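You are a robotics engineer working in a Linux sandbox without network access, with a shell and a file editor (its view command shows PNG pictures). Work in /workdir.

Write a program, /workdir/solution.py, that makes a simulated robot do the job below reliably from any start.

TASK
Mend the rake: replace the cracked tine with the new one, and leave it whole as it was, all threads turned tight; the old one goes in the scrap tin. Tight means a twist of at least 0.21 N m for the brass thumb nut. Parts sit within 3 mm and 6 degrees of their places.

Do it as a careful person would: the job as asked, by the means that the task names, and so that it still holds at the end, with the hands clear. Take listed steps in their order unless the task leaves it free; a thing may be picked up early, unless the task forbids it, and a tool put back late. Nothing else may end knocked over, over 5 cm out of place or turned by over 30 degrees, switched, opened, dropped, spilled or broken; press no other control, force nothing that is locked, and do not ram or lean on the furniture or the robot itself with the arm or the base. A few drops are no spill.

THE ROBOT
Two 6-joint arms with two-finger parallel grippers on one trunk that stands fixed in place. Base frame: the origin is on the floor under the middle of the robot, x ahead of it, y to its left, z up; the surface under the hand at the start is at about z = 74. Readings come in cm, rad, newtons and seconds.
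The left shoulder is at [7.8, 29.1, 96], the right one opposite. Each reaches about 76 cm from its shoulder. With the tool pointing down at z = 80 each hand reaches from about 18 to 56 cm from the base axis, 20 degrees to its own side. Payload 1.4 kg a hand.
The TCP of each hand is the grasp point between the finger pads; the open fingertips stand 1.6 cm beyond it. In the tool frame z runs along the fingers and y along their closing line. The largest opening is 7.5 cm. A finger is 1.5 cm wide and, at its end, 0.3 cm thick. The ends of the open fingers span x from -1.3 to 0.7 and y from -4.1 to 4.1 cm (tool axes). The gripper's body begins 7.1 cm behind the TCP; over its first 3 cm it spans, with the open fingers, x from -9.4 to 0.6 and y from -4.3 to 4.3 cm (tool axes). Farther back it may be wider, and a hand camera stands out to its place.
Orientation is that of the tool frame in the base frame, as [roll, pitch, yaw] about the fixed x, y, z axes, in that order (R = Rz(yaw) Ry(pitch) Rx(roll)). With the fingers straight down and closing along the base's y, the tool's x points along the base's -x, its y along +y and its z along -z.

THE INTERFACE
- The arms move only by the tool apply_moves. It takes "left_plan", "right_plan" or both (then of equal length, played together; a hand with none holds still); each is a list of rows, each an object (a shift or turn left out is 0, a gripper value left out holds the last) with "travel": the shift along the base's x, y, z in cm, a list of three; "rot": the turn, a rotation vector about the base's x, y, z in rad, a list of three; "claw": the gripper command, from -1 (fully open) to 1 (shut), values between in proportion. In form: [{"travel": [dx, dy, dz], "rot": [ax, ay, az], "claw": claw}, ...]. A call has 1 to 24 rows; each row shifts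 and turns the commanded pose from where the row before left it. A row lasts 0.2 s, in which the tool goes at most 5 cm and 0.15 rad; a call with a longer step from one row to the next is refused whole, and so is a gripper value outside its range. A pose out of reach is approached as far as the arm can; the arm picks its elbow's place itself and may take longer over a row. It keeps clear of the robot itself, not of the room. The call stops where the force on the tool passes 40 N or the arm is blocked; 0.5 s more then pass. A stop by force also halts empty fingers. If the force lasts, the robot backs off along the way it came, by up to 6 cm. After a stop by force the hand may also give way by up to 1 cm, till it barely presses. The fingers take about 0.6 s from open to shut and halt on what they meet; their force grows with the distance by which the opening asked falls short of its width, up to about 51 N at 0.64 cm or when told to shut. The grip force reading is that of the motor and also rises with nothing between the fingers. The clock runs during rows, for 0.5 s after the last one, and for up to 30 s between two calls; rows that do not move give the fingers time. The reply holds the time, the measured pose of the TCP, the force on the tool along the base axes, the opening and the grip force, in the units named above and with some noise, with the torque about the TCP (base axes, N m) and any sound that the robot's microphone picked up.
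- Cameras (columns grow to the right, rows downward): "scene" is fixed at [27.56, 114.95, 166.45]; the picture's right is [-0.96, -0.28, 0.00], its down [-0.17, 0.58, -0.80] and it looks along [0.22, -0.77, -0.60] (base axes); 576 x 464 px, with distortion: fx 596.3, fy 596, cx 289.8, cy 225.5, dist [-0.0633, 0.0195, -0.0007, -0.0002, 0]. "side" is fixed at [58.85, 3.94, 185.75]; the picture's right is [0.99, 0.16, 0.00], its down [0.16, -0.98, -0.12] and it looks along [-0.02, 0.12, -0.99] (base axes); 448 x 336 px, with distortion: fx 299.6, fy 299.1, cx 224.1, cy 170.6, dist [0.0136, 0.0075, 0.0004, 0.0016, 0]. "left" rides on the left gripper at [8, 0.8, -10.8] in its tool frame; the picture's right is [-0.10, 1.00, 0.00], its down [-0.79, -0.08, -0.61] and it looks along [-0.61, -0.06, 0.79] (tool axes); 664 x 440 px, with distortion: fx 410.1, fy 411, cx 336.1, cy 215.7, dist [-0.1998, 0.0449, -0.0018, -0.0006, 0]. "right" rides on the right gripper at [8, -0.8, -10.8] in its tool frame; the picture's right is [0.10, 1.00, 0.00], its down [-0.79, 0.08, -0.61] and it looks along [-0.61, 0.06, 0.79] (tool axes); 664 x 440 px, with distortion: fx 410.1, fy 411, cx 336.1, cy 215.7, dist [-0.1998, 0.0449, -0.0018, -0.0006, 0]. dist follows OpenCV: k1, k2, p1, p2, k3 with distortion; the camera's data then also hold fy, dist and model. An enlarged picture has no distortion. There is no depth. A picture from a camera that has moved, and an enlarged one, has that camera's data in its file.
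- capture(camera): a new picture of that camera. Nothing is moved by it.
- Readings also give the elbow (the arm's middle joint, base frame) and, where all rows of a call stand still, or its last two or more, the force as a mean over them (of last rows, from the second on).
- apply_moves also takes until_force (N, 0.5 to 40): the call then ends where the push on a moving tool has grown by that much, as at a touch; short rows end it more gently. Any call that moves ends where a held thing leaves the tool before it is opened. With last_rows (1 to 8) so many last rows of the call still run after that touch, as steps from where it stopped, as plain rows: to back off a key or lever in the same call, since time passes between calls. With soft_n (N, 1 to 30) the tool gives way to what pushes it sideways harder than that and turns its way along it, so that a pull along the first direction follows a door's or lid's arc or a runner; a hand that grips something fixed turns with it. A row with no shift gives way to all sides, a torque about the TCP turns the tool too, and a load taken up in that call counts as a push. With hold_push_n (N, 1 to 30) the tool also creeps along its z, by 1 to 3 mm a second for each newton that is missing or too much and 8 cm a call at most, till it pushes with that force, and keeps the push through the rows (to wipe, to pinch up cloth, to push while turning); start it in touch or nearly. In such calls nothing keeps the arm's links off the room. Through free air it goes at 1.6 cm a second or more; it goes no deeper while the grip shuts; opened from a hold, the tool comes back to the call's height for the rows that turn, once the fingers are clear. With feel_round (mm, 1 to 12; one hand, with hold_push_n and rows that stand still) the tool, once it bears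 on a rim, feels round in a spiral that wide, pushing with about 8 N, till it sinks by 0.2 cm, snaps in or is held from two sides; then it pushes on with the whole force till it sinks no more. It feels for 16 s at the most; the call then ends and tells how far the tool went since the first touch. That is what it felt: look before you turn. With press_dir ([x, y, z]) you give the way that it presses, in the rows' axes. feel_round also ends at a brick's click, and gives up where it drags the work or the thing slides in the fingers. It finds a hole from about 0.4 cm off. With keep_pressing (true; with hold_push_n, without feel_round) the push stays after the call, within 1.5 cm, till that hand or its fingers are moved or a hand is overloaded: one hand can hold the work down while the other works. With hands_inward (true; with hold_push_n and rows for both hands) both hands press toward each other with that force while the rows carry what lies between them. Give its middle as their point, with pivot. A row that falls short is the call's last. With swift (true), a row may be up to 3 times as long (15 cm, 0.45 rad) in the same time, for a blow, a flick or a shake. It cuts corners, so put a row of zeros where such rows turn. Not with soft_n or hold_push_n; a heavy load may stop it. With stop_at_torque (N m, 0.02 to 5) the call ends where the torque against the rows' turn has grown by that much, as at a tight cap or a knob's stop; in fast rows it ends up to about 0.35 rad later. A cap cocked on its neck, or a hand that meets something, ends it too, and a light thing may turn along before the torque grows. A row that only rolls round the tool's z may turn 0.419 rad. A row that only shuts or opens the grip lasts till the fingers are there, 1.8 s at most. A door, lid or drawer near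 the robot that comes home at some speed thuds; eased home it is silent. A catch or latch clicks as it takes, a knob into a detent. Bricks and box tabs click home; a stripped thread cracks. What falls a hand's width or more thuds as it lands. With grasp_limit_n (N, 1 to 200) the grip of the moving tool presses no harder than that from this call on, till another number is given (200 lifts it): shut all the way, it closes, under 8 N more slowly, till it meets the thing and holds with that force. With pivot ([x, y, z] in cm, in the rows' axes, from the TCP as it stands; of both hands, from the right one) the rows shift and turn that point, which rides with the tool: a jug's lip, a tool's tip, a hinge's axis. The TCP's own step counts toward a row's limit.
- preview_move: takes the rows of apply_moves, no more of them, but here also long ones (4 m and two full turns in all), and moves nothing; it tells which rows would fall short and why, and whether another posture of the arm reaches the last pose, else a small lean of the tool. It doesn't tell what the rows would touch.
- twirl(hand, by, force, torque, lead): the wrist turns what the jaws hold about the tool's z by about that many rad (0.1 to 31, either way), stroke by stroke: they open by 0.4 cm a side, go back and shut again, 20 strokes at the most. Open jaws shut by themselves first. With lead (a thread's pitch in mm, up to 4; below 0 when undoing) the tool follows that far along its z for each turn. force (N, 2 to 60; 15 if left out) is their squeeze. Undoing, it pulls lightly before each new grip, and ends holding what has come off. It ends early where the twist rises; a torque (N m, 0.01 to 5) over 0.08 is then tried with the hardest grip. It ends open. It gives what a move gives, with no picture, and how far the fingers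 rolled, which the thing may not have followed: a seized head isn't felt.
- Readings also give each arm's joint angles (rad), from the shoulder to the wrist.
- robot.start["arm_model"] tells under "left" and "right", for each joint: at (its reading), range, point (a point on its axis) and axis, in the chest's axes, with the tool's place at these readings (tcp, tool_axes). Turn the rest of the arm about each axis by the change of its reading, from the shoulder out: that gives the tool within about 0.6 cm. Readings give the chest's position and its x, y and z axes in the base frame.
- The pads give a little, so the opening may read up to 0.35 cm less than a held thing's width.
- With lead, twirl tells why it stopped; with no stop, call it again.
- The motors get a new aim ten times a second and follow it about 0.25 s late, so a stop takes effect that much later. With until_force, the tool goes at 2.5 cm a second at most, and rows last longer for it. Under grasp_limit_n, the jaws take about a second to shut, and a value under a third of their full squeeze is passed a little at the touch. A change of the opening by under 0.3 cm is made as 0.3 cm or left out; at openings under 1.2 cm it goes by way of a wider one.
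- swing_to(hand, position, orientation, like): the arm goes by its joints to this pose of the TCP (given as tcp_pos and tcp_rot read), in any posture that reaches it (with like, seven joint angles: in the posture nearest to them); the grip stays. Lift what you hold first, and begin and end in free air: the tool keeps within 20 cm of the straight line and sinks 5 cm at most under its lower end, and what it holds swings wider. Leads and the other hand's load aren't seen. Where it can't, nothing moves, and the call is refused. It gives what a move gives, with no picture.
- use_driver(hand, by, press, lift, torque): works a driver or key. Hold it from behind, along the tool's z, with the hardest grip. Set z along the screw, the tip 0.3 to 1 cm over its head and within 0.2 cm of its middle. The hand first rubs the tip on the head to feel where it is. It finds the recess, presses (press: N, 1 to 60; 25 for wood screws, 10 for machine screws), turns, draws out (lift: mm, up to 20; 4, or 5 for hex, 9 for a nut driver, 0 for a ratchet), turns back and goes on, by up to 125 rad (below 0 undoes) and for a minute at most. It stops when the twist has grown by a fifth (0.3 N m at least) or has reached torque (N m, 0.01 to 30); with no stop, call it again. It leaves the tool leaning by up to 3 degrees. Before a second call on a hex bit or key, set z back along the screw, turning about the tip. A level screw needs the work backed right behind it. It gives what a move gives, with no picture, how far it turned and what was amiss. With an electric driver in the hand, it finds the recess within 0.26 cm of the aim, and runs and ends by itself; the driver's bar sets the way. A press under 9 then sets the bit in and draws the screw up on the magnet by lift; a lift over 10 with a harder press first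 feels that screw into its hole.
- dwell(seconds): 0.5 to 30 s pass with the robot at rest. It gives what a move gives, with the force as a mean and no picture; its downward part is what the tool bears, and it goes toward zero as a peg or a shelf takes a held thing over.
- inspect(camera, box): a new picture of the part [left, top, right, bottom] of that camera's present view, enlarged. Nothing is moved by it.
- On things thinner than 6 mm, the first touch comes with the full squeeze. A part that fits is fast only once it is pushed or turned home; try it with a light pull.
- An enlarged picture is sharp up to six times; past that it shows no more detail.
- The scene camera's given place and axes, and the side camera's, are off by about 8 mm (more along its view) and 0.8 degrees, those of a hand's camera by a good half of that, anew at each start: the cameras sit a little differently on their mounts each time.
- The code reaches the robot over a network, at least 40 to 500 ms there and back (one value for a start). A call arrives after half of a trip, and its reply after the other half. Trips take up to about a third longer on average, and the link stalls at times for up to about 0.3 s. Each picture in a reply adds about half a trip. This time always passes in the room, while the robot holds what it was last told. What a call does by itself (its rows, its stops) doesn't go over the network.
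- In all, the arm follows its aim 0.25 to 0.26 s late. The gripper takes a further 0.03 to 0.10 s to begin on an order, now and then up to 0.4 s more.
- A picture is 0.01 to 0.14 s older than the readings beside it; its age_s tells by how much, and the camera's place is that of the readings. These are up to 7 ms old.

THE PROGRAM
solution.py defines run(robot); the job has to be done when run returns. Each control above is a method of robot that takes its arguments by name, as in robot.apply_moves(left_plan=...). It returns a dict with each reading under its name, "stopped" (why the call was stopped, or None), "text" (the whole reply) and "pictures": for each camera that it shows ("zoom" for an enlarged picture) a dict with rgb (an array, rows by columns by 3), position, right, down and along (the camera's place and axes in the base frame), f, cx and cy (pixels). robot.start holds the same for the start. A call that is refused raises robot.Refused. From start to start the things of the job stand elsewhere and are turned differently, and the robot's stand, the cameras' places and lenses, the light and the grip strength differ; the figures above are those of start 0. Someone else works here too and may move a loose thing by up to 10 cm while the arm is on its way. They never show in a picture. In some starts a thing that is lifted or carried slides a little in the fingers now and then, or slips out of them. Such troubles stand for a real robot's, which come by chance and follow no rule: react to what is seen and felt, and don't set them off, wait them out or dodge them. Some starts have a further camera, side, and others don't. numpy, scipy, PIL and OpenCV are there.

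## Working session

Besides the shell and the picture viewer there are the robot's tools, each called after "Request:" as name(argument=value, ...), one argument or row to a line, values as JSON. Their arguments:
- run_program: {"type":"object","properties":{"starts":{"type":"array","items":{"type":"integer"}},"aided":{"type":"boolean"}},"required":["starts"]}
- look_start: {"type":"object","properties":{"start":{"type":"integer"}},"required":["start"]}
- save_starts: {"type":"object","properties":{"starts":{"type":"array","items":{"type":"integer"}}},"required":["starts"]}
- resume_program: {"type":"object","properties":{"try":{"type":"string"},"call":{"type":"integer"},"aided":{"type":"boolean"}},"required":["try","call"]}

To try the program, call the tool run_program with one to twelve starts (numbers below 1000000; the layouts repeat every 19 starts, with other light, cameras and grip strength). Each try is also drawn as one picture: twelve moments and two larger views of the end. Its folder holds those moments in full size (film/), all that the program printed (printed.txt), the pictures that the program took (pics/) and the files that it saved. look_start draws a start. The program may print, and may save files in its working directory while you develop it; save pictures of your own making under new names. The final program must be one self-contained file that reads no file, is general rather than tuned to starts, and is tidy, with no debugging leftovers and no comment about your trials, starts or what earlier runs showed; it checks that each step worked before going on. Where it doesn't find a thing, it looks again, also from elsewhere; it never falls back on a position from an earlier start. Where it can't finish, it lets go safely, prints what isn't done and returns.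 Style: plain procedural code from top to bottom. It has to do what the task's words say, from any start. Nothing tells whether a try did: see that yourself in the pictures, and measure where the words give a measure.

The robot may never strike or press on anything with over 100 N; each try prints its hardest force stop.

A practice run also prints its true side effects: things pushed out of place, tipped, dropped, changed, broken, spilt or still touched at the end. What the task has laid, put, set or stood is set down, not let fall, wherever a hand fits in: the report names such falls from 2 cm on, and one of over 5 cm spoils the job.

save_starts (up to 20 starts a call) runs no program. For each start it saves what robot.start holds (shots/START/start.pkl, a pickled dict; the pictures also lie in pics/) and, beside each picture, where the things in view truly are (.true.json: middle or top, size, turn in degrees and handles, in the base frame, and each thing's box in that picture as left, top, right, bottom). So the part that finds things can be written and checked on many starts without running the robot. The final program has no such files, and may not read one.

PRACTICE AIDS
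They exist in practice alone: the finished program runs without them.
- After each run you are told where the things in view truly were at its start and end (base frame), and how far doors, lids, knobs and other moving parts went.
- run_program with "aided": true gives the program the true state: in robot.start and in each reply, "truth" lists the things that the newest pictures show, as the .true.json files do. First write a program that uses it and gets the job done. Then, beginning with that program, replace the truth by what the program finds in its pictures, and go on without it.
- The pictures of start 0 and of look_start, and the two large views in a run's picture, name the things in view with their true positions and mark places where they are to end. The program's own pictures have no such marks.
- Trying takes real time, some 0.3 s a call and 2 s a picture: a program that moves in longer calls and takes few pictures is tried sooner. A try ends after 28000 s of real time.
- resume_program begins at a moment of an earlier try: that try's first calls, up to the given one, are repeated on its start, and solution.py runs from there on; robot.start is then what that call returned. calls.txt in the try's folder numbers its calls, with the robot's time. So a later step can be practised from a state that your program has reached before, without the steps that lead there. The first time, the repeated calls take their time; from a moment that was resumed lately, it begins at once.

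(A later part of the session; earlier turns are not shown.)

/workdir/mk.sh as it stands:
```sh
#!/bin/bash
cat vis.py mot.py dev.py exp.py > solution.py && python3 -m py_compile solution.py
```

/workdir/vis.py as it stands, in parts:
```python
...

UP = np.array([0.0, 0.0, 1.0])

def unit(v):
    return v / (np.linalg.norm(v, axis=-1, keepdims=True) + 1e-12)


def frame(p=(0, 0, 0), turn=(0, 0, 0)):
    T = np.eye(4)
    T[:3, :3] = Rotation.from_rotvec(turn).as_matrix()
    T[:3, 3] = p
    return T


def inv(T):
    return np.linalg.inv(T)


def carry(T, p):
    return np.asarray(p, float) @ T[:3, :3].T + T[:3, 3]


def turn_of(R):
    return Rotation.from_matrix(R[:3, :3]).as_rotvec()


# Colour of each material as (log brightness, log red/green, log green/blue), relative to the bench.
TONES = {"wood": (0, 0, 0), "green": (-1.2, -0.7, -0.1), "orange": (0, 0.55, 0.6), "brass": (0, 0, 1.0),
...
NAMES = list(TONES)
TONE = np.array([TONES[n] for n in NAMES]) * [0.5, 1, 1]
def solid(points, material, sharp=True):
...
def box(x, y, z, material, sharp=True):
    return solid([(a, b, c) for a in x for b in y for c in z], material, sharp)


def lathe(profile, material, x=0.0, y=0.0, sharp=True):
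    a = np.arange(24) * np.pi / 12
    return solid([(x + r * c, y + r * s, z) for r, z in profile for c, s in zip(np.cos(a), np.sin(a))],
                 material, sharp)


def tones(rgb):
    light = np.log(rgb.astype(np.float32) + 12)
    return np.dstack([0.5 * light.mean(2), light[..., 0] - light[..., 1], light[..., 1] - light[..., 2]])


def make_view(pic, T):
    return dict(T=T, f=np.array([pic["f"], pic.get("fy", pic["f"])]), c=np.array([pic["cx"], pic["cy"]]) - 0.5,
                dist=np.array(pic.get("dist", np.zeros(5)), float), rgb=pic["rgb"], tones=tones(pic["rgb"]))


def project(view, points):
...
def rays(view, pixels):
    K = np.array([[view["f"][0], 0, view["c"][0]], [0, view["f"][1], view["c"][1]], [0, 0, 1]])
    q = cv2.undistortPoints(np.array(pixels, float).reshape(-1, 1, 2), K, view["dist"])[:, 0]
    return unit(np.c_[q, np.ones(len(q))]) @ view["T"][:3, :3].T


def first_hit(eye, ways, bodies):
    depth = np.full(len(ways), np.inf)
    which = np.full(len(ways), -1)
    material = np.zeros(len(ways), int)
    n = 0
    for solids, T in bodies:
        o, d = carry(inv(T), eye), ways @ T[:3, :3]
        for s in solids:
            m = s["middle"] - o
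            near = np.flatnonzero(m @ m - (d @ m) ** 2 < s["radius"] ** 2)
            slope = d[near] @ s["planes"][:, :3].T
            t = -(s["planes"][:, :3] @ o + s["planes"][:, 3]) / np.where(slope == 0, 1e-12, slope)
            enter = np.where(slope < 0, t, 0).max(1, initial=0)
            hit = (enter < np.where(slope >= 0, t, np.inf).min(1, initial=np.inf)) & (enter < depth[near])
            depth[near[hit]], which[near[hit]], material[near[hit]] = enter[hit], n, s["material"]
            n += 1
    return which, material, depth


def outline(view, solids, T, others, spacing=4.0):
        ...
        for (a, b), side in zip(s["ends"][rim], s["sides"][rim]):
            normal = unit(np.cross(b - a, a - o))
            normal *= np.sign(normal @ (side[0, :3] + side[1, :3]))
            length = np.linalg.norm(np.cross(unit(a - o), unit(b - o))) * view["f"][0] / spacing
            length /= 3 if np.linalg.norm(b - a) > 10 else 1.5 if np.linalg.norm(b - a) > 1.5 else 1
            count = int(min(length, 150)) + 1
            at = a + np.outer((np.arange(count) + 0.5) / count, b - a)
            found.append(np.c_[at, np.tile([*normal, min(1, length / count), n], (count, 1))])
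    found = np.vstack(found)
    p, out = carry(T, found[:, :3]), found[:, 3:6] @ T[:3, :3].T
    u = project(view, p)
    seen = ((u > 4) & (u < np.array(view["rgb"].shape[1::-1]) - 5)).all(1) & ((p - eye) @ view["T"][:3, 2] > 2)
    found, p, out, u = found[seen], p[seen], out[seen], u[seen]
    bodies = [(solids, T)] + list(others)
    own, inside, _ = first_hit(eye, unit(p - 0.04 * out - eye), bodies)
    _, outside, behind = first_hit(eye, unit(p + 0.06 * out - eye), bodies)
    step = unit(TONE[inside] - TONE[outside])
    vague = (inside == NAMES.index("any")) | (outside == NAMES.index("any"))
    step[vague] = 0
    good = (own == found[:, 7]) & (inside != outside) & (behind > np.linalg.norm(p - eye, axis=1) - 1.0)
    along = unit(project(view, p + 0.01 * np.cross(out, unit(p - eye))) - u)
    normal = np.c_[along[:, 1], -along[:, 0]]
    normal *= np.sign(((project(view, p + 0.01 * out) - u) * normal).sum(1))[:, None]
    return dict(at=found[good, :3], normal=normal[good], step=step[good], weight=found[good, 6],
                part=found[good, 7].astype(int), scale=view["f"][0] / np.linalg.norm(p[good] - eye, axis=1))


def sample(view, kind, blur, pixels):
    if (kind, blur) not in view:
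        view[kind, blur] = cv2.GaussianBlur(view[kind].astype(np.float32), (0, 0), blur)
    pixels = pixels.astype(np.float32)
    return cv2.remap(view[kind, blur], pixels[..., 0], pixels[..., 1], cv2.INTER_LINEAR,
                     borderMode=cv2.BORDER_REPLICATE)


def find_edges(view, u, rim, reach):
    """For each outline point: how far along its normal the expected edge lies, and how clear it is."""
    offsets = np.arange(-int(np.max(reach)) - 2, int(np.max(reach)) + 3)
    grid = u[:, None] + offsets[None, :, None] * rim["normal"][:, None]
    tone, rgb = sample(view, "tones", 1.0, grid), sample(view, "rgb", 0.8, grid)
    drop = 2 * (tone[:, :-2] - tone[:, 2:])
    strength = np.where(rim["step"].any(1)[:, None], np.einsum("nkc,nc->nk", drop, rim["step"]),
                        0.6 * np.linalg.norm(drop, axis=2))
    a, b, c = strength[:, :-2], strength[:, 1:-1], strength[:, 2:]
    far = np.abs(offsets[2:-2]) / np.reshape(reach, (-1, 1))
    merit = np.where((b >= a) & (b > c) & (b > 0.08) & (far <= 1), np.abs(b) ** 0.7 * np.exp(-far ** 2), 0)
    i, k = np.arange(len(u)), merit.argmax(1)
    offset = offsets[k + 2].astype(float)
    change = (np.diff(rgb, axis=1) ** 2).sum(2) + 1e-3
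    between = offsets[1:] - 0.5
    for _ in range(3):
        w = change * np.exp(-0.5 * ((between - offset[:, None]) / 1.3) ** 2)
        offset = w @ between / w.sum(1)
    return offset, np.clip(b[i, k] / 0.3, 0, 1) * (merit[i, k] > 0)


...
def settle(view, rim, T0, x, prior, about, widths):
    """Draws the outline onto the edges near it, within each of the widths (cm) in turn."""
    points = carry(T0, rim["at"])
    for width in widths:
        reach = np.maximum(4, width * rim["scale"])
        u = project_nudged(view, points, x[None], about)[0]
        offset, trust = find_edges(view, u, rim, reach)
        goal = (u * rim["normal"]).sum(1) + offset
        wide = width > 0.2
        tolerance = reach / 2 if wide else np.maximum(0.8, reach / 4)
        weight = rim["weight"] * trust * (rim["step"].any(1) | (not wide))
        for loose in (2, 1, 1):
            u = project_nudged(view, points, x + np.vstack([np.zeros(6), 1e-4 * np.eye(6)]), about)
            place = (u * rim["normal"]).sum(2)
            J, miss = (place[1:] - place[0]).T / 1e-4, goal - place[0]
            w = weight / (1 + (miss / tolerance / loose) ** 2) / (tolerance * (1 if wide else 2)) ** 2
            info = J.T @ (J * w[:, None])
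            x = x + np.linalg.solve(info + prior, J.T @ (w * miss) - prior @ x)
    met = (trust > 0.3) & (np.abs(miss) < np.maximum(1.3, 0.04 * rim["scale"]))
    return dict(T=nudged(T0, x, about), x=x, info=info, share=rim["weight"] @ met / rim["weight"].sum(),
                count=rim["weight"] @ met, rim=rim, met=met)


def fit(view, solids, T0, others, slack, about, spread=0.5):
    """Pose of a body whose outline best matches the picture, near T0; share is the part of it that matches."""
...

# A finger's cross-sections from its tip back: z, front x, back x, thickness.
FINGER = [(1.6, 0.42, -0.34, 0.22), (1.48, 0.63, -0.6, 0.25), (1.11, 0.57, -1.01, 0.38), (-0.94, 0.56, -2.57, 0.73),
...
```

View /workdir/v/a.jpg

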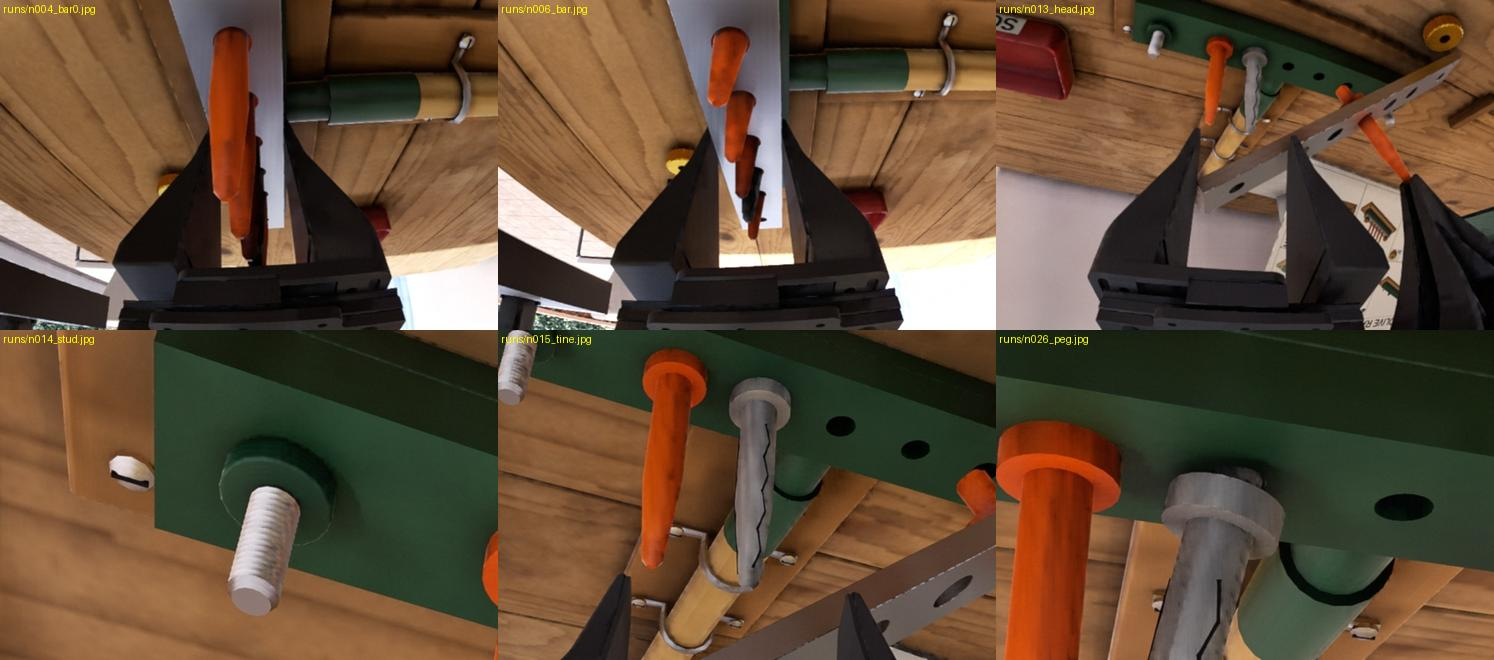

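```bash
mkdir -p /workdir/src /workdir/old && cd /workdir && cp vis.py mot.py dev.py exp.py mk.sh old/ && python3 - <<'EOF'
s=open('vis.py').read()
head,rest=s.split('UP = np.array',1)
rest='UP = np.array'+rest
rest=rest[:rest.index("# A finger's cross-sections")].rstrip()+'\n'
open('src/a_vis.py','w').write(rest)
EOF
cat > src/0_head.py <<'EOF'
"""Mends the rake: nuts and keeper bar off, cracked tine into the tin, new tine in, bar and nuts back on.

Lengths are in cm; poses are 4 x 4 matrices, in the base frame unless said otherwise.
"""
from functools import lru_cache
from itertools import combinations, groupby

import cv2
import numpy as np
from scipy.spatial import ConvexHull
from scipy.spatial.transform import Rotation

# ---------------------------------------------------------------- geometry

EOF
python3 - <<'EOF'
p='/workdir/src/a_vis.py'
s=open(p).read()
s=s.replace('''def turn_of(R):
    return Rotation.from_matrix(R[:3, :3]).as_rotvec()


''','''def turn_of(T):
    return Rotation.from_matrix(T[..., :3, :3]).as_rotvec()


def spin(degrees):
    return frame(turn=np.radians(degrees) * UP)


def tip(degrees):
    return frame(turn=(0, np.radians(degrees), 0))


def raised(T, height):
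    return frame(height * UP) @ T


def offset(T, x):
    """The poses shifted by x[:3] and turned by x[3:] about their own origins."""
    T = np.array(T)
    T[..., :3, :3] = Rotation.from_rotvec(x[3:]).as_matrix() @ T[..., :3, :3]
    T[..., :3, 3] += x[:3]
    return T


def difference(A, B):
    """The offset that takes the pose A to B."""
    return np.r_[B[:3, 3] - A[:3, 3], turn_of(B @ inv(A))]


# ---------------------------------------------------------------- bodies made of convex solids

''')
s=s.replace('''def tones(rgb):''','''def corners(solids):
    return np.vstack([s["points"] for s in solids])


def placed(solids, T):
    return [dict(s, planes=s["planes"] @ inv(T), sides=s["sides"] @ inv(T), ends=carry(T, s["ends"]),
                 points=carry(T, s["points"]), middle=carry(T, s["middle"])) for s in solids]


def distance(s, points):
    return (points @ s["planes"][:, :3].T + s["planes"][:, 3]).max(1)


def skin(s):
    """Points spread over the surface of a solid."""
    if "skin" not in s:
        steps = [np.linspace(a, b, int((b - a) / 0.6) + 2) for a, b in zip(s["points"].min(0), s["points"].max(0))]
        grid = np.stack(np.meshgrid(*steps), -1).reshape(-1, 3)
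        edges = [np.linspace(a, b, int(np.linalg.norm(b - a) / 0.5) + 2) for a, b in s["ends"]]
        points = np.vstack(edges + [grid[np.abs(distance(s, grid)) < 0.02]])
        s["skin"] = points[np.unique((points / 0.3).round(), axis=0, return_index=True)[1]]
    return s["skin"]


# ---------------------------------------------------------------- fitting a body's outline to a picture

def tones(rgb):''')
s=s.replace('''def first_hit(eye, ways, bodies):
''','''def on_level(view, pixel, z):
    eye, way = view["T"][:3, 3], rays(view, pixel)[0]
    return eye + way * (z - eye[2]) / min(way[2], -0.01)


def in_picture(view, pixels, border=5):
    return ((pixels >= border) & (pixels < np.array(view["rgb"].shape[1::-1]) - border)).all(-1)


def silhouette(view, solids, T):
    mask = np.zeros(view["rgb"].shape[:2], np.uint8)
    for s in solids:
        pixels = np.clip(project(view, carry(T, s["points"])), -3000, 3000)
        cv2.fillConvexPoly(mask, cv2.convexHull(pixels.round().astype(np.int32)), 1)
    return mask


def first_hit(eye, ways, bodies):
    """For each ray: the number of the solid that it meets first, its material and its distance."""
''')
s=s.replace('''    seen = ((u > 4) & (u < np.array(view["rgb"].shape[1::-1]) - 5)).all(1) & ((p - eye) @ view["T"][:3, 2] > 2)
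''','''    seen = in_picture(view, u) & ((p - eye) @ view["T"][:3, 2] > 2)
''')
s=s.replace('''    step = unit(TONE[inside] - TONE[outside])
    vague = (inside == NAMES.index("any")) | (outside == NAMES.index("any"))
    step[vague] = 0
    good = (own == found[:, 7]) & (inside != outside) & (behind > np.linalg.norm(p - eye, axis=1) - 1.0)
''','''    step = TONE[inside] - TONE[outside]
    vague = (inside == NAMES.index("any")) != (outside == NAMES.index("any"))
    good = (own == found[:, 7]) & (vague | (np.linalg.norm(step, axis=1) > 0.15))
    good &= behind > np.linalg.norm(p - eye, axis=1) - 1.0
    step = unit(step) * ~vague[:, None]
''')
s=s.replace("    found = np.vstack(found)\n","    found = np.vstack(found)\n")
s=s.replace("offset = offsets[k + 2].astype(float)","edge = offsets[k + 2].astype(float)").replace("((between - offset[:, None]) / 1.3)","((between - edge[:, None]) / 1.3)").replace("        offset = w @ between / w.sum(1)\n    return offset,","        edge = w @ between / w.sum(1)\n    return edge,")
s=s.replace("offset, trust = find_edges(view, u, rim, reach)","edge, trust = find_edges(view, u, rim, reach)").replace('.sum(1) + offset\n','.sum(1) + edge\n')
open(p,'w').write(s)
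EOF
cat > src/b_things.py <<'EOF'


# ---------------------------------------------------------------- the rake, its parts and the hand

BENCH = 74.0
# In the rake's own axes: the origin on the bench under the head's middle, x along the handle.
HOLES = [2.8 * k for k in range(-2, 3)]
STUDS = [-10.0, 10.0]
TINE_SEAT, BAR_SEAT, NUT_SEAT, STUD_TOP = 1.8, 3.5, 4.3, 5.4

HEAD = [box((-1.93, 1.93), (-11.97, 11.97), (1.05, 3.0), "green"),
        box((1.93, 9), (-1.4, 1.4), (1, 3.3), "green", False), box((9, 33), (-1.6, 1.6), (1, 4.4), "any", False),
        box((-4, 4), (-14, 14), (0, 1.04), "wood", False)]
HEAD += [lathe([(0.36, 1.05), (0.36, 1.1), (0.22, 1.25)], "steel", x, y)
         for x in (-2.81, 2.81) for y in (-12.83, 12.83)]
HEAD += [lathe([(0.9, 3.0), (0.9, BAR_SEAT)], "green", 0, y) for y in STUDS]
HEAD += [lathe([(0.39, BAR_SEAT), (0.39, STUD_TOP - 0.12), (0.28, STUD_TOP)], "steel", 0, y) for y in STUDS]


def tine_kind(colour):
    model = [lathe([(0.6, 1.7), (0.58, 2.5), (0.51, 5.6), (0.28, 7.86), (0.16, 7.98)], colour),
             lathe([(0.95, 1.2), (0.95, 1.7)], colour), lathe([(0.3, 0.0), (0.45, 0.2), (0.45, 1.2)], colour)]
    return dict(model=model, colour=colour, middle=(0, 0, 3.7), area=(2, 16), round=True,
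                rests=[(0, 0.8), (96, 0)], open=2.4, shut=0.0, width=1.05)


def tin_model():
    half = [(7.5, -3.3), (7.5, 3.3), (6.55, 4.25), (-6.55, 4.25)]
    rim = np.vstack([half, np.negative(half)])
    walls = [solid([(*(k * p), z) for p in pair for k in (1, 0.94) for z in (0, 3)], "red")
             for pair in zip(rim, np.roll(rim, 1, 0))]
    return walls + [solid([(*p, z) for p in rim for z in (0, 0.4)], "red")]


# area: what it may cover in a picture (cm2); rests: its tilts (degrees) and heights at rest;
# open, shut: the openings to ask for round it and on it; width: the opening when it is held.
NUT = dict(model=[lathe([(0.82, 0.0), (0.82, 0.7)], "brass"), lathe([(1.45, 0.7), (1.45, 1.62), (1.37, 1.7)], "brass"),
                  lathe([(0.41, 1.7), (0.41, 1.71)], "dark")],
           colour="brass", middle=(0, 0, 1.1), area=(1.5, 12), round=True,
           rests=[(0, 0), (48, 0), (90, 0), (180, 0)], open=3.9, shut=2.05, width=2.88)
BAR = dict(model=[box((-1.6, 1.6), (-12, 12), (0, 0.78), "any"), box((-1.6, 1.6), (-12, 12), (0.78, 0.8), "steel")]
           + [lathe([(0.65, 0.8), (0.65, 0.81)], "any", 0, y) for y in HOLES]
           + [lathe([(0.5, 0.8), (0.5, 0.81)], "any", 0, y) for y in STUDS],
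           colour="grey", middle=(0, 0, 0.4), area=(15, 120), round=False,
           rests=[(0, 0)], open=4.8, shut=2.3, width=3.15)
TIN = dict(model=tin_model(), colour="red", middle=(0, 0, 1.5), area=(30, 220), round=False, rests=[(0, 0)])
TINE, CRACKED_TINE = tine_kind("orange"), tine_kind("grey")

# A finger's cross-sections from its tip back: z, front x, back x, thickness.
FINGER = [(1.6, 0.42, -0.34, 0.22), (1.48, 0.63, -0.6, 0.25), (1.11, 0.57, -1.01, 0.38), (-0.94, 0.56, -2.57, 0.73),
          (-2.1, 0.61, -3.64, 1.13), (-4.2, 0.6, -5.4, 2.06)]
PALM = box((-9.4, 0.8), (-6.2, 6.2), (-10, -4.0), "finger", False)


@lru_cache(None)
def fingers(width, margin=0.0):
    solids = []
    for side in (-1, 1):
        cuts = [[(x, side * (width / 2 + y), z + margin) for x, y in
                 [(front + margin, -margin), (front + margin, thick + margin), (back - margin, -margin),
                  (back - margin, min(thick, 0.4) + margin)]] for z, front, back, thick in FINGER]
        solids += [solid(sum(cuts[a:b], []), "finger") for a, b in ((0, 3), (2, 4), (3, 5), (4, 6))]
    return solids


@lru_cache(None)
def hand_model(width):
    """Fingers, their bases, the gripper's body, the wrist, and the camera on its stalk."""
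    boxes = [((-9.4, 0.7), (side * width / 2, side * (width / 2 + 2.1)), (-7.1, -4.2)) for side in (-1, 1)]
    boxes += [((-9.4, 0.7), (-4.5, 4.5), (-10, -7.1)), ((-7.4, -1.4), (-3, 3), (-22, -10)),
              ((-2, 7), (-1.5, 1.5), (-13.2, -11.6)), ((6.8, 10.2), (-2, 2), (-14, -10.6))]
    return fingers(width) + [box(*sides, "finger") for sides in boxes]


# What is known so far. Each thing has a pose T and a place: "rake", "loose", "lost", or the hand that holds it.
S = {}


class Trouble(Exception):
    """Something has not gone as it should."""


def add_thing(name, kind, y=None, z=None, place="rake"):
    seat = None if y is None else S["rake"] @ frame((0, y, z))
    S["things"].append(dict(kind, name=name, seat=seat, T=seat if place == "rake" else None, place=place))
    return S["things"][-1]


def held(hand):
    return next((thing for thing in S["things"] if thing["place"] == hand), None)


def bodies(but=None):
    """The rake and the things at rest whose poses are known."""
    rake = [] if S["rake"] is None else [(HEAD, S["rake"])]
    return rake + [(t["model"], t["T"]) for t in S["things"] if t["place"] in ("rake", "loose") and t is not but]
EOF
cat > src/c_arm.py <<'EOF'


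# ---------------------------------------------------------------- moving the arms

HANDS = ("left", "right")
SIDE = {"left": 1, "right": -1}
FRICTION = np.array([0.1, 0.1, 0.25])
MOST_LEAD = np.array([0.5, 0.5, 1.6, 0.03, 0.03, 0.03])
STILL = [{}, {}]


def call(name, **arguments):
    try:
        reply = getattr(S["robot"], name)(**arguments)
    except S["robot"].Refused as refusal:
        raise Trouble(str(refusal))
    if "left_tcp_pos" in reply:
        S["now"] = reply
    return reply


def reading(hand):
    T = frame(S["now"][hand + "_tcp_pos"])
    T[:3, :3] = Rotation.from_euler("xyz", S["now"][hand + "_tcp_rot"]).as_matrix()
    return T


def opening(hand):
    return S["now"][hand + "_grip_width"]


def tool(hand):
    """The true pose of the tool: its reading with the error that the hand's camera last showed."""
    return offset(reading(hand), S["error"][hand])


def as_read(hand, T):
    return offset(T, -S["error"][hand])


def lead(hand):
    """How far the commanded pose lies ahead of the tool."""
    return difference(reading(hand), S["aim"][hand])


def grasp_pose(point, yaw, lean, pad=(0, 0, 0)):
    """The tool leaning from straight down toward the heading yaw (degrees), with the point at pad (tool axes)."""
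    return frame(point) @ spin(yaw) @ tip(180 - lean) @ frame(np.negative(pad))


def claw(width):
    return {"claw": float(np.clip(1 - width / 3.75, -1, 1))}


def rows_along(poses, step=2.5, turn=0.14):
    rows = []
    for A, B in zip(poses, poses[1:]):
        x = difference(A, B)
        n = int(max(np.linalg.norm(x[:3]) / step, np.linalg.norm(x[3:]) / turn)) + 1
        rows += [{"travel": x[:3] / n, "rot": x[3:] / n}] * n
    return rows


def play(hand, rows, **options):
    """Runs the rows, keeps track of the commanded pose, and notices a stop or a lost load."""
    steps = np.array([[*row.get("travel", (0, 0, 0)), *row.get("rot", (0, 0, 0))] for row in rows], float)
    grain = np.repeat([0.01, 0.001], 3)
    steps = np.diff((steps.cumsum(0) / grain).round() * grain, axis=0, prepend=0).round(3)
    rows = [dict(row, travel=step[:3].tolist(), rot=step[3:].tolist()) for row, step in zip(rows, steps)]
    for i in range(0, len(rows), 24):
        reply = call("apply_moves", **{hand + "_plan": rows[i:i + 24]}, **options)
        for step in steps[i:i + 24]:
            S["aim"][hand] = offset(S["aim"][hand], step)
        short = "out of reach" in reply["text"]
        if reply["stopped"] or short:
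            S["aim"][hand] = reading(hand)
        thing = held(hand)
        if thing and opening(hand) < thing["shut"] + 0.3:
            thing.update(place="lost", T=tool(hand) @ thing["grip"])
            raise Trouble("the %s slipped out of the fingers" % thing["name"])
        if reply["stopped"] and "stop_at_torque" in options:
            break
        if reply["stopped"] or short:
            raise Trouble(reply["stopped"] or "a pose was out of reach")
    return reply


def move(hand, *poses, step=2.5):
    play(hand, rows_along([S["aim"][hand], *as_read(hand, poses)], step))


def shift(hand, by, step=1.0):
    play(hand, rows_along([np.eye(4), frame(by)], step))


def steer(hand, x):
    """Moves the commanded pose on by the offset x, but never far ahead of the tool."""
    ahead = np.clip(lead(hand) + x, -MOST_LEAD - abs(x), MOST_LEAD + abs(x))
    play(hand, rows_along([S["aim"][hand], offset(reading(hand), ahead)], 0.6, 0.05) + STILL)


def miss(hand, T, point):
    return carry(T, point) - carry(tool(hand), point)


def home_in(hand, T, point=(0, 0, 0), within=0.08, angle=0.02, tries=10):
    """Creeps on against the joints' friction till the point (tool axes) is where the pose T has it."""
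    before = np.full(3, np.inf)
    for n in range(tries):
        way, turn = miss(hand, T, point), turn_of(T @ inv(tool(hand)))
        turn *= np.linalg.norm(turn) > angle and n < tries - 3
        off = np.abs(way) > within * np.array([1, 1, 1.5])
        if not off.any() and not turn.any():
            break
        stuck = off & (np.abs(way - before) < 0.3 * np.abs(way))
        push = way + stuck * np.sign(way) * FRICTION - np.cross(turn, tool(hand)[:3, :3] @ point)
        steer(hand, np.r_[push, turn])
        before = way
    if np.linalg.norm(miss(hand, T, point)) > 0.6:
        raise Trouble("the hand did not get to its place")


def lower(hand, T, point):
    """Lowers the point (tool axes) toward its place at T till the tool bears lightly; gives the height left."""
    for _ in range(30):
        way, turn = miss(hand, T, point), turn_of(T @ inv(tool(hand)))
        if lead(hand)[2] < -1.2 or way[2] > 1.0:
            break
        steer(hand, np.r_[0.7 * way[:2], np.clip(way[2] / 3, -0.9, -0.45), 0.4 * turn])
    return -miss(hand, T, point)[2]


def relax(hand):
    """Takes the pressure off whatever the tool bears on."""
    play(hand, rows_along([S["aim"][hand], reading(hand)], 0.6))


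# ---------------------------------------------------------------- reach and clearance

def arm_of(start, hand):
    model = start["arm_model"][hand]
    real = np.flatnonzero(np.any(model["axis"], axis=1))
    chest, T = frame(start["chest position"]), frame(model["tcp"])
    chest[:3, :3], T[:3, :3] = (Rotation.from_matrix(np.transpose(axes)).as_matrix()
                                for axes in (start["chest axes"], model["tool_axes"]))
    low, high = np.array(model["range"])[real].T
    return dict(at=np.array(model["at"])[real], low=np.where(low > 0, 0.2, low), high=high, tool=chest @ T,
                axis=unit(np.array(model["axis"])[real]) @ chest[:3, :3].T, point=carry(chest, model["point"])[real])


def arm_poses(arm, joints):
    """For rows of joint angles: the tool's poses, the joints' axes and points on them."""
    T = np.tile(np.eye(4), (len(joints), 1, 1))
    axes, points = [], []
    for axis, point, angle in zip(arm["axis"], arm["point"], (joints - arm["at"]).T):
        axes.append(T[:, :3, :3] @ axis)
        points.append(T[:, :3, :3] @ point + T[:, :3, 3])
        link = np.tile(np.eye(4), (len(joints), 1, 1))
        link[:, :3, :3] = Rotation.from_rotvec(np.outer(angle, axis)).as_matrix()
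        link[:, :3, 3] = point - link[:, :3, :3] @ point
        T = T @ link
    return T @ arm["tool"], np.stack(axes, 1), np.stack(points, 1)


def solve(hand, poses):
    """Joint angles for the poses, and how far (rad) they keep from their limits: below zero is out of reach."""
    arm, poses = S["arm"][hand], as_read(hand, poses)
    joints = np.tile(np.r_[arm["at"][:-1], 0], (len(poses), 1))
    for _ in range(25):
        T, axes, points = arm_poses(arm, joints)
        left = np.c_[(poses - T)[:, :3, 3] / 25, turn_of(poses @ inv(T))]
        J = np.concatenate([np.cross(axes, T[:, None, :3, 3] - points) / 25, axes], 2)
        change = np.linalg.solve(J @ J.transpose(0, 2, 1) + 0.003 * np.eye(6), J @ left[..., None])[..., 0]
        joints = np.clip(joints + np.clip(change, -0.4, 0.4), arm["low"], arm["high"])
    return joints, np.minimum(joints - arm["low"], arm["high"] - joints).min(1) - 5 * np.linalg.norm(left, axis=1)


def obstacles(but=None):
    return np.vstack([np.zeros(3)] + [carry(T, skin(s)) for solids, T in bodies(but) for s in solids])


def clearance(solids, poses, points, floor):
    """The least gap that the solids keep at these poses from the points, the robot's stand and (thrice) the floor."""
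    gap, own = 3.0, corners(solids)
    for T in poses:
        near, ends = carry(inv(T), points), carry(T, own)
        near = near[((near > own.min(0) - gap) & (near < own.max(0) + gap)).all(1)]
        gap = min(gap, 3 * (ends[:, 2].min() - floor), np.maximum(ends[:, 0] - 18.5, ends[:, 2] - 91).min())
        for s in solids:
            close = near[((near - s["middle"]) ** 2).sum(1) < (s["radius"] + 1.5) ** 2]
            gap = distance(s, close).min(initial=gap)
    return gap


def choose(hands, costs, poses, width, but=None, room=1.0):
    """The hand and the number of the best option; each has a cost and a few poses to reach in the clear."""
    poses, points, ranked, best = np.array(poses), obstacles(but), [], None
    for rank, hand in enumerate(hands):
        margins = solve(hand, poses.reshape(-1, 4, 4))[1].reshape(len(poses), -1).min(1)
        ranked += [(cost + 2 * rank + 15 * max(0, 0.25 - margin), hand, n)
                   for n, (cost, margin) in enumerate(zip(costs, margins)) if margin > 0.04]
    for cost, hand, n in sorted(ranked):
        if best and cost >= best[0]:
            break
        gap = clearance(hand_model(round(width, 1)), poses[n], points, BENCH - 0.35)
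        cost += 8 * max(0, room - gap)
        if gap > 0.05 and (not best or cost < best[0]):
            best = cost, hand, n
    if not best:
        raise Trouble("no hand reaches it")
    return best[1:]


def rest_pose(hand):
    return grasp_pose((30, 38 * SIDE[hand], 94), -15 * SIDE[hand], 10)


def glide(hand, goal):
    """Goes to the goal by an even turn of the joints, as low as the things in between allow."""
    start, thing, points = tool(hand), held(hand), obstacles()
    solids = hand_model(round(opening(hand), 1)) + (placed(thing["model"], thing["grip"]) if thing else [])
    lowest, routes = min(start[2, 3], goal[2, 3]), []
    for level in lowest + np.array([0, 1, 2, 3, 4.5, 6, 8, 10, 12, 15, 18]):
        ends = [raised(T, max(0, level - T[2, 3])) for T in (start, goal)]
        joints = solve(hand, ends)[0]
        joints = np.linspace(*joints, int(np.abs(joints[1] - joints[0]).max() / 0.045) + 3)
        route = offset(arm_poses(S["arm"][hand], joints)[0], S["error"][hand])
        routes.append((clearance(solids, route, points, BENCH + 2.3), route))
        if routes[-1][0] > 1.2:
            break
    route = max(routes, key=lambda r: r[0])[1]
    sag = np.clip(lead(hand)[2], 0, 1.2) if thing else 0
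    move(hand, *raised(np.array([*route, goal]), sag), step=2.5 if thing else 4)


def park(hand):
    if np.linalg.norm(miss(hand, rest_pose(hand), np.zeros(3))) > 5:
        glide(hand, rest_pose(hand))


def travel(hand, goal):
    park(HANDS[1 - HANDS.index(hand)])
    S["busy"] = hand
    glide(hand, goal)
EOF
cat > src/d_look.py <<'EOF'


# ---------------------------------------------------------------- looking

def camera_pose(pic):
    T = frame(pic["position"])
    T[:3, :3] = Rotation.from_matrix(np.transpose([pic["right"], pic["down"], pic["along"]])).as_matrix()
    return T


def picture(hand, points=None, margin=0.0):
    """A view through the hand's camera, enlarged round the points if some are given."""
    lens = dict(S["lens"][hand], T=tool(hand) @ S["camera"][hand])
    size, zoom = np.array(lens["rgb"].shape[1::-1]), 1
    if points is not None:
        pixels = project(lens, points)
        border = margin * lens["f"][0] / np.linalg.norm(points.mean(0) - lens["T"][:3, 3])
        zoom = min(5, *size / (np.ptp(pixels, axis=0) + 2 * border))
    if zoom < 1.25:
        pic = call("capture", camera=hand)["pictures"][hand]
    else:
        half = size / zoom / 2
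        middle = np.clip((pixels.min(0) + pixels.max(0)) / 2, half, size - half)
        part = np.r_[middle - half, middle + half].astype(int).tolist()
        pic = call("inspect", camera=hand, box=part)["pictures"]["zoom"]
    return make_view(pic, offset(camera_pose(pic) @ inv(S["mount"][hand]), S["error"][hand]) @ S["camera"][hand])


def own_body(hand, view, but=None):
    """The parts of the hand, and its load, that stand in its camera's view."""
    T, thing = view["T"] @ inv(S["camera"][hand]), held(hand)
    load = [(thing["model"], T @ thing["grip"])] if thing and thing is not but else []
    return [(fingers(round(opening(hand), 1), 0.1) + [PALM], T)] + load


def calibrate(hand):
    """Finds where the camera really sits on the hand, from the outline of the open fingers."""
    model = fingers(opening(hand))
    view = picture(hand, carry(tool(hand), [(x, y, z) for x, z in ((0.6, 1.6), (-2, -1)) for y in (-4.5, 4.5)]), 1.0)
    view["T"] = S["mount"][hand]
    found = fit(view, model + [PALM], np.eye(4), [], [0.4] * 3 + [0.005] * 3, view["T"][:3, 3], 1.2)
    S["camera"][hand] = inv(found["T"]) @ view["T"]
    return found["share"] > 0.6


def rake_model():
    parts = [placed(t["model"], inv(S["rake"]) @ t["T"]) for t in S["things"] if t["place"] == "rake"]
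    return sum(parts, HEAD)


def locate(hand, doubt=0.25):
    """Corrects the hand's pose by what its camera shows of the rake."""
    view = picture(hand)
    seen_from = view["T"] @ inv(S["camera"][hand])
    loose = [(t["model"], t["T"]) for t in S["things"] if t["place"] == "loose"]
    for doubt in (doubt, 2.5 * doubt):
        found = fit(view, rake_model(), S["rake"], own_body(hand, view) + loose, [doubt] * 3 + [doubt / 15] * 3,
                    seen_from[:3, 3], 2.2 * doubt)
        if found["share"] > 0.55 and found["count"] > 35:
            correction = S["rake"] @ inv(found["T"])
            S["error"][hand] = difference(as_read(hand, seen_from), correction @ seen_from)
            return dict(view, T=correction @ view["T"])
    return None


def look_at(point, hands, far=False):
    """Brings one of the hands' cameras over the point and gives that hand."""
    angles = [(yaw, lean) for yaw in range(-90, 91, 15) for lean in (0, 10, 20, 30, 40)]
    poses = [grasp_pose(point, yaw, lean, (-6.2, 0, 21) if far else (-2.4, 0, 13)) for yaw, lean in angles]
    costs = [abs(yaw) / 60 + abs(lean - 10) / 20 for yaw, lean in angles]
    hand, n = choose(hands, costs, [[T] for T in poses], 7.5, room=1.4)
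    travel(hand, poses[n])
    if not held(hand) and opening(hand) < 7:
        play(hand, [claw(7.5)])
    return hand


def nearer_first(point):
    return HANDS if point[1] > 0 else HANDS[::-1]


def overviews():
    """Views of the bench: first from where the cameras are, then from one place after another."""
    for camera in S["fixed cameras"]:
        pic = call("capture", camera=camera)["pictures"][camera]
        yield make_view(pic, camera_pose(pic))
    for x, y in ((42, -18), (56, -18), (42, 0), (56, 5), (42, 20), (56, 25), (32, -20), (32, 10), (45, -38), (45, 40)):
        point = np.array([x, y, BENCH])
        yield picture(look_at(point, nearer_first(point), far=True))


def coloured(view, colour):
    """Where the picture has that colour, judged against the colour of the bench."""
    tone = cv2.GaussianBlur(view["tones"], (0, 0), 0.8)
    pixels = project(view, np.mgrid[25:62, -40:40, BENCH:BENCH + 1].reshape(3, -1).T).astype(int)
    wood = tone[tuple(pixels[in_picture(view, pixels)].T[::-1])]
    wood = wood[wood[:, 1] + wood[:, 2] > 0.25]
    light, red, yellow = (tone - np.median(wood if len(wood) > 20 else tone.reshape(-1, 3), 0)).transpose(2, 0, 1)
    return {"orange": (red > 0.3) & (yellow > 0.1) & (light > -0.45), "brass": (yellow > 0.4) & (red < 0.3),
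            "red": (red > 0.35) & (yellow < 0.1), "green": red < -0.45,
            "grey": (red < -0.13) & (yellow < -0.25) & (light > -0.35)}[colour].astype(np.uint8)


def blobs(view, kind, known=()):
    """Patches on the bench that have the colour and about the size of that kind of thing."""
    mask = coloured(view, kind["colour"])
    for solids, T in known:
        mask[cv2.dilate(silhouette(view, solids, T), np.ones((7, 7))) > 0] = 0
    mask = cv2.morphologyEx(cv2.morphologyEx(mask, cv2.MORPH_OPEN, np.ones((2, 2))), cv2.MORPH_CLOSE, np.ones((3, 3)))
    count, labels, stats, centres = cv2.connectedComponentsWithStats(mask)
    found = []
    for n in np.flatnonzero(stats[:, 4] > 8)[1:]:
        spot = on_level(view, centres[n], BENCH + kind["middle"][2])
        area = stats[n, 4] * (np.linalg.norm(spot - view["T"][:3, 3]) / view["f"][0]) ** 2
        if 19 < spot[0] < 70 and abs(spot[1]) < 55 and kind["area"][0] < area < kind["area"][1]:
            found.append(dict(mask=labels == n, centre=centres[n], spot=spot, area=area))
    return sorted(found, key=lambda blob: -blob["area"])


def lookalikes(thing):
    return [(t["model"], t["T"]) for t in S["things"]
            if t is not thing and t["colour"] == thing["colour"] and t["place"] in ("rake", "loose")]


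def resting_poses(view, thing, blob):
    """Poses in which the thing could rest and fill the patch, the likeliest first."""
    ranked = []
    for tilt, height in thing["rests"]:
        for heading in range(0, 360, 10) if tilt % 180 else [0] if thing["round"] else range(-90, 90, 5):
            R = spin(heading) @ tip(tilt)
            middle = carry(R, thing["middle"])
            level = BENCH + height + middle[2] - carry(R, corners(thing["model"]))[:, 2].min()
            T = frame(on_level(view, blob["centre"], level) - middle) @ R
            mask = silhouette(view, thing["model"], T) > 0
            ranked.append(((mask & blob["mask"]).sum() / (mask | blob["mask"]).sum(), T))
    return [T for overlap, T in sorted(ranked, key=lambda r: -r[0])[:4] if overlap > 0.25]


def measure(hand, thing, guesses, slack, spread, axes=np.eye(3)):
    """The thing's pose near one of the guesses, from a close-up; None if it isn't there."""
    view = picture(hand, np.vstack([carry(T, corners(thing["model"])) for T in guesses]), 0.6 + spread)
    others, turn = own_body(hand, view, thing) + bodies(thing), np.kron(np.eye(2), axes)
    prior = turn @ np.diag(1 / np.square(slack)) @ turn.T
    fits = [fit(view, thing["model"], T, others, prior, carry(T, thing["middle"]), spread) for T in guesses]
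    best = max(fits, key=lambda found: found["share"])
    return best["T"] if best["share"] > 0.55 and best["count"] > 25 else None


def recognise(hand, thing):
    """Looks for the thing among the patches of its colour that the hand's camera shows."""
    view = picture(hand)
    patches = blobs(view, thing, lookalikes(thing) + own_body(hand, view))
    for blob in patches[:4]:
        guesses = resting_poses(view, thing, blob)
        T = measure(hand, thing, guesses, [1.5, 1.5, 0.7, 0.05, 0.05, 0.15], 1.0) if guesses else None
        if T is not None:
            thing.update(place="loose", T=T)
            return True
    return False


def likely_spots(thing):
    if thing["T"] is not None:
        yield np.r_[carry(thing["T"], thing["middle"])[:2], BENCH + thing["middle"][2]]
    for view in overviews():
        yield from (blob["spot"] for blob in blobs(view, thing, lookalikes(thing))[:4])


def find(thing, hands=None):
    """Finds a loose thing, where it was last seen or else anywhere on the bench."""
    looked = []
    for spot in likely_spots(thing):
        if all(np.linalg.norm(spot - other) > 3 for other in looked):
            looked.append(spot)
            try:
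                hand = look_at(spot, hands or nearer_first(spot), far=not thing["round"])
            except Trouble:
                continue
            locate(hand, 0.5)
            if recognise(hand, thing):
                return
    raise Trouble("the %s is nowhere to be seen" % thing["name"])


def look_again(hand, thing):
    """Measures a loose thing anew from close by."""
    T = measure(hand, thing, [thing["T"]], [0.6, 0.6, 0.4, 0.03, 0.03, 0.06], 0.9)
    if T is None:
        thing["place"] = "lost"
        raise Trouble("the %s is not where it was" % thing["name"])
    thing["T"] = T


def look_at_load(hand):
    """Measures how the thing lies in the fingers now."""
    thing, T = held(hand), tool(hand)
    for doubt in (1, 3):
        slack = [0.3 * doubt, 0.12, 0.3 * doubt, 0.025, 0.08 * doubt, 0.025]
        found = measure(hand, thing, [T @ thing["grip"]], slack, 0.6 * doubt, T[:3, :3])
        if found is not None:
            thing["grip"] = inv(tool(hand)) @ found
            return True
    return False


def free_spot(hand, thing, wanted):
    """A pose for the thing on a bare stretch of the bench, near the wanted place."""
    size = 2 * np.abs(corners(thing["model"])).max(0)[:2] + 4.6
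    for away in ((0, 0), (-7, 0), (0, 12), (-7, 12), (0, -12), (-7, -12)):
        centre = np.array([wanted[0] + away[0], wanted[1] + away[1] * SIDE[hand], BENCH])
        look_at(centre, [hand], far=True)
        view = locate(hand, 0.5) or picture(hand)
        cells = centre + np.mgrid[-14:14:0.2, -26:26:0.2, 0:1].transpose(1, 2, 3, 0)[:, :, 0]
        pixels, patch = project(view, cells), np.ones((5, 5))
        tone = cv2.medianBlur(sample(view, "tones", 0.8, pixels), 5)
        rough = cv2.blur((cv2.dilate(tone, patch) - cv2.erode(tone, patch)).max(2), (5, 5))
        view["hidden"] = sum(silhouette(view, *body) for body in bodies() + own_body(hand, view))
        rough[~in_picture(view, pixels) | (sample(view, "hidden", 0.8, pixels) > 0.3) | (cells[..., 0] < 24)] = 1
        worst = cv2.dilate(rough, np.ones((size / 0.2).astype(int)), borderValue=1)
        cost = np.linalg.norm(cells - wanted, axis=2) + 100 * np.maximum(0, worst - 0.2)
        best = np.unravel_index(cost.argmin(), cost.shape)
        dbg('free spot', cells[best], worst[best]); save_map(rough, worst)  #DBG
        if worst[best] < 0.3:
            return frame(cells[best])
    raise Trouble("there is no room on the bench for the %s" % thing["name"])


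# ---------------------------------------------------------------- finding the rake

WHOLE_RAKE = sum([placed(NUT["model"], frame((0, y, NUT_SEAT))) for y in STUDS]
                 + [placed(TINE["model"], frame((0, y, TINE_SEAT))) for y in HOLES],
                 HEAD + placed(BAR["model"], frame(BAR_SEAT * UP)))


def rake_guesses(view):
    """Poses of the rake that pairs of brass nuts, with the green head between them, suggest."""
    nuts = [on_level(view, blob["centre"], BENCH + NUT_SEAT + 1.1) for blob in blobs(view, NUT)[:12]]
    green, ranked = coloured(view, "green"), []
    for a, b in combinations(sorted(nuts, key=lambda p: p[1]), 2):
        T = frame(np.r_[(a + b)[:2] / 2, BENCH]) @ spin(np.degrees(np.arctan2(a[0] - b[0], b[1] - a[1])))
        if abs(np.linalg.norm(a - b) - 20) < 4:
            ranked.append((green[silhouette(view, HEAD[:2], T) > 0].mean(), T))
    return [T for share, T in sorted(ranked, key=lambda r: -r[0]) if share > 0.05]


def sight_rake(hand, guess):
    """The tool's pose in the rake's axes, seen from that hand's side of it; None if the rake isn't there."""
    for x, y, z, yaw in ((-16, 21, 19, -40), (-12, 16, 22, -30), (-19, 12, 17, -20)):
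        travel(hand, grasp_pose(carry(guess, (x, y * SIDE[hand], z)), yaw * SIDE[hand], 10))
        if not calibrate(hand):
            continue
        view = picture(hand)
        for T in rake_guesses(view)[:2]:
            found = fit(view, WHOLE_RAKE, T, own_body(hand, view), [2, 2, 2, 0.07, 0.07, 0.07], T[:3, 3], 1.5)
            if found["share"] > 0.55:
                return inv(found["T"]) @ tool(hand), reading(hand)
    return None


def find_rake():
    """Places the rake where both hands' views of it agree best with their readings."""
    for view in overviews():
        for guess in rake_guesses(view)[:1]:
            sights = [sight_rake(hand, guess) for hand in HANDS]
            if all(sights):
                seen, read = np.array(sights)[:, :, :3, 3].transpose(1, 0, 2)
                R = spin(np.angle(complex(*(read[0] - read[1])[:2]) / complex(*(seen[0] - seen[1])[:2]), deg=True))
                S["rake"] = frame(np.r_[(read - carry(R, seen)).mean(0)[:2], BENCH]) @ R
                for hand, (in_rake, T) in zip(HANDS, sights):
                    S["error"][hand] = difference(T, S["rake"] @ in_rake)
                dbg('rake', S['rake'][:3, 3], np.degrees(turn_of(S['rake'])), [np.r_[e[:3], np.degrees(e[3:])] for e in S['error'].values()])  #DBG
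                return
    raise Trouble("the rake is nowhere to be seen")


def orange_tines(hands):
    """For each hole of the head, whether a sound, orange tine stands in it."""
    hand = look_at(carry(S["rake"], (0, 0, 5)), hands)
    view = locate(hand, 0.5) or picture(hand)
    view["orange"] = coloured(view, "orange")
    shafts = carry(S["rake"], [[(0, y, z) for z in np.linspace(5, 8.5, 12)] for y in HOLES])
    return sample(view, "orange", 0.8, project(view, shafts)).mean(1) > 0.4
EOF
```

```text
(no output)
```

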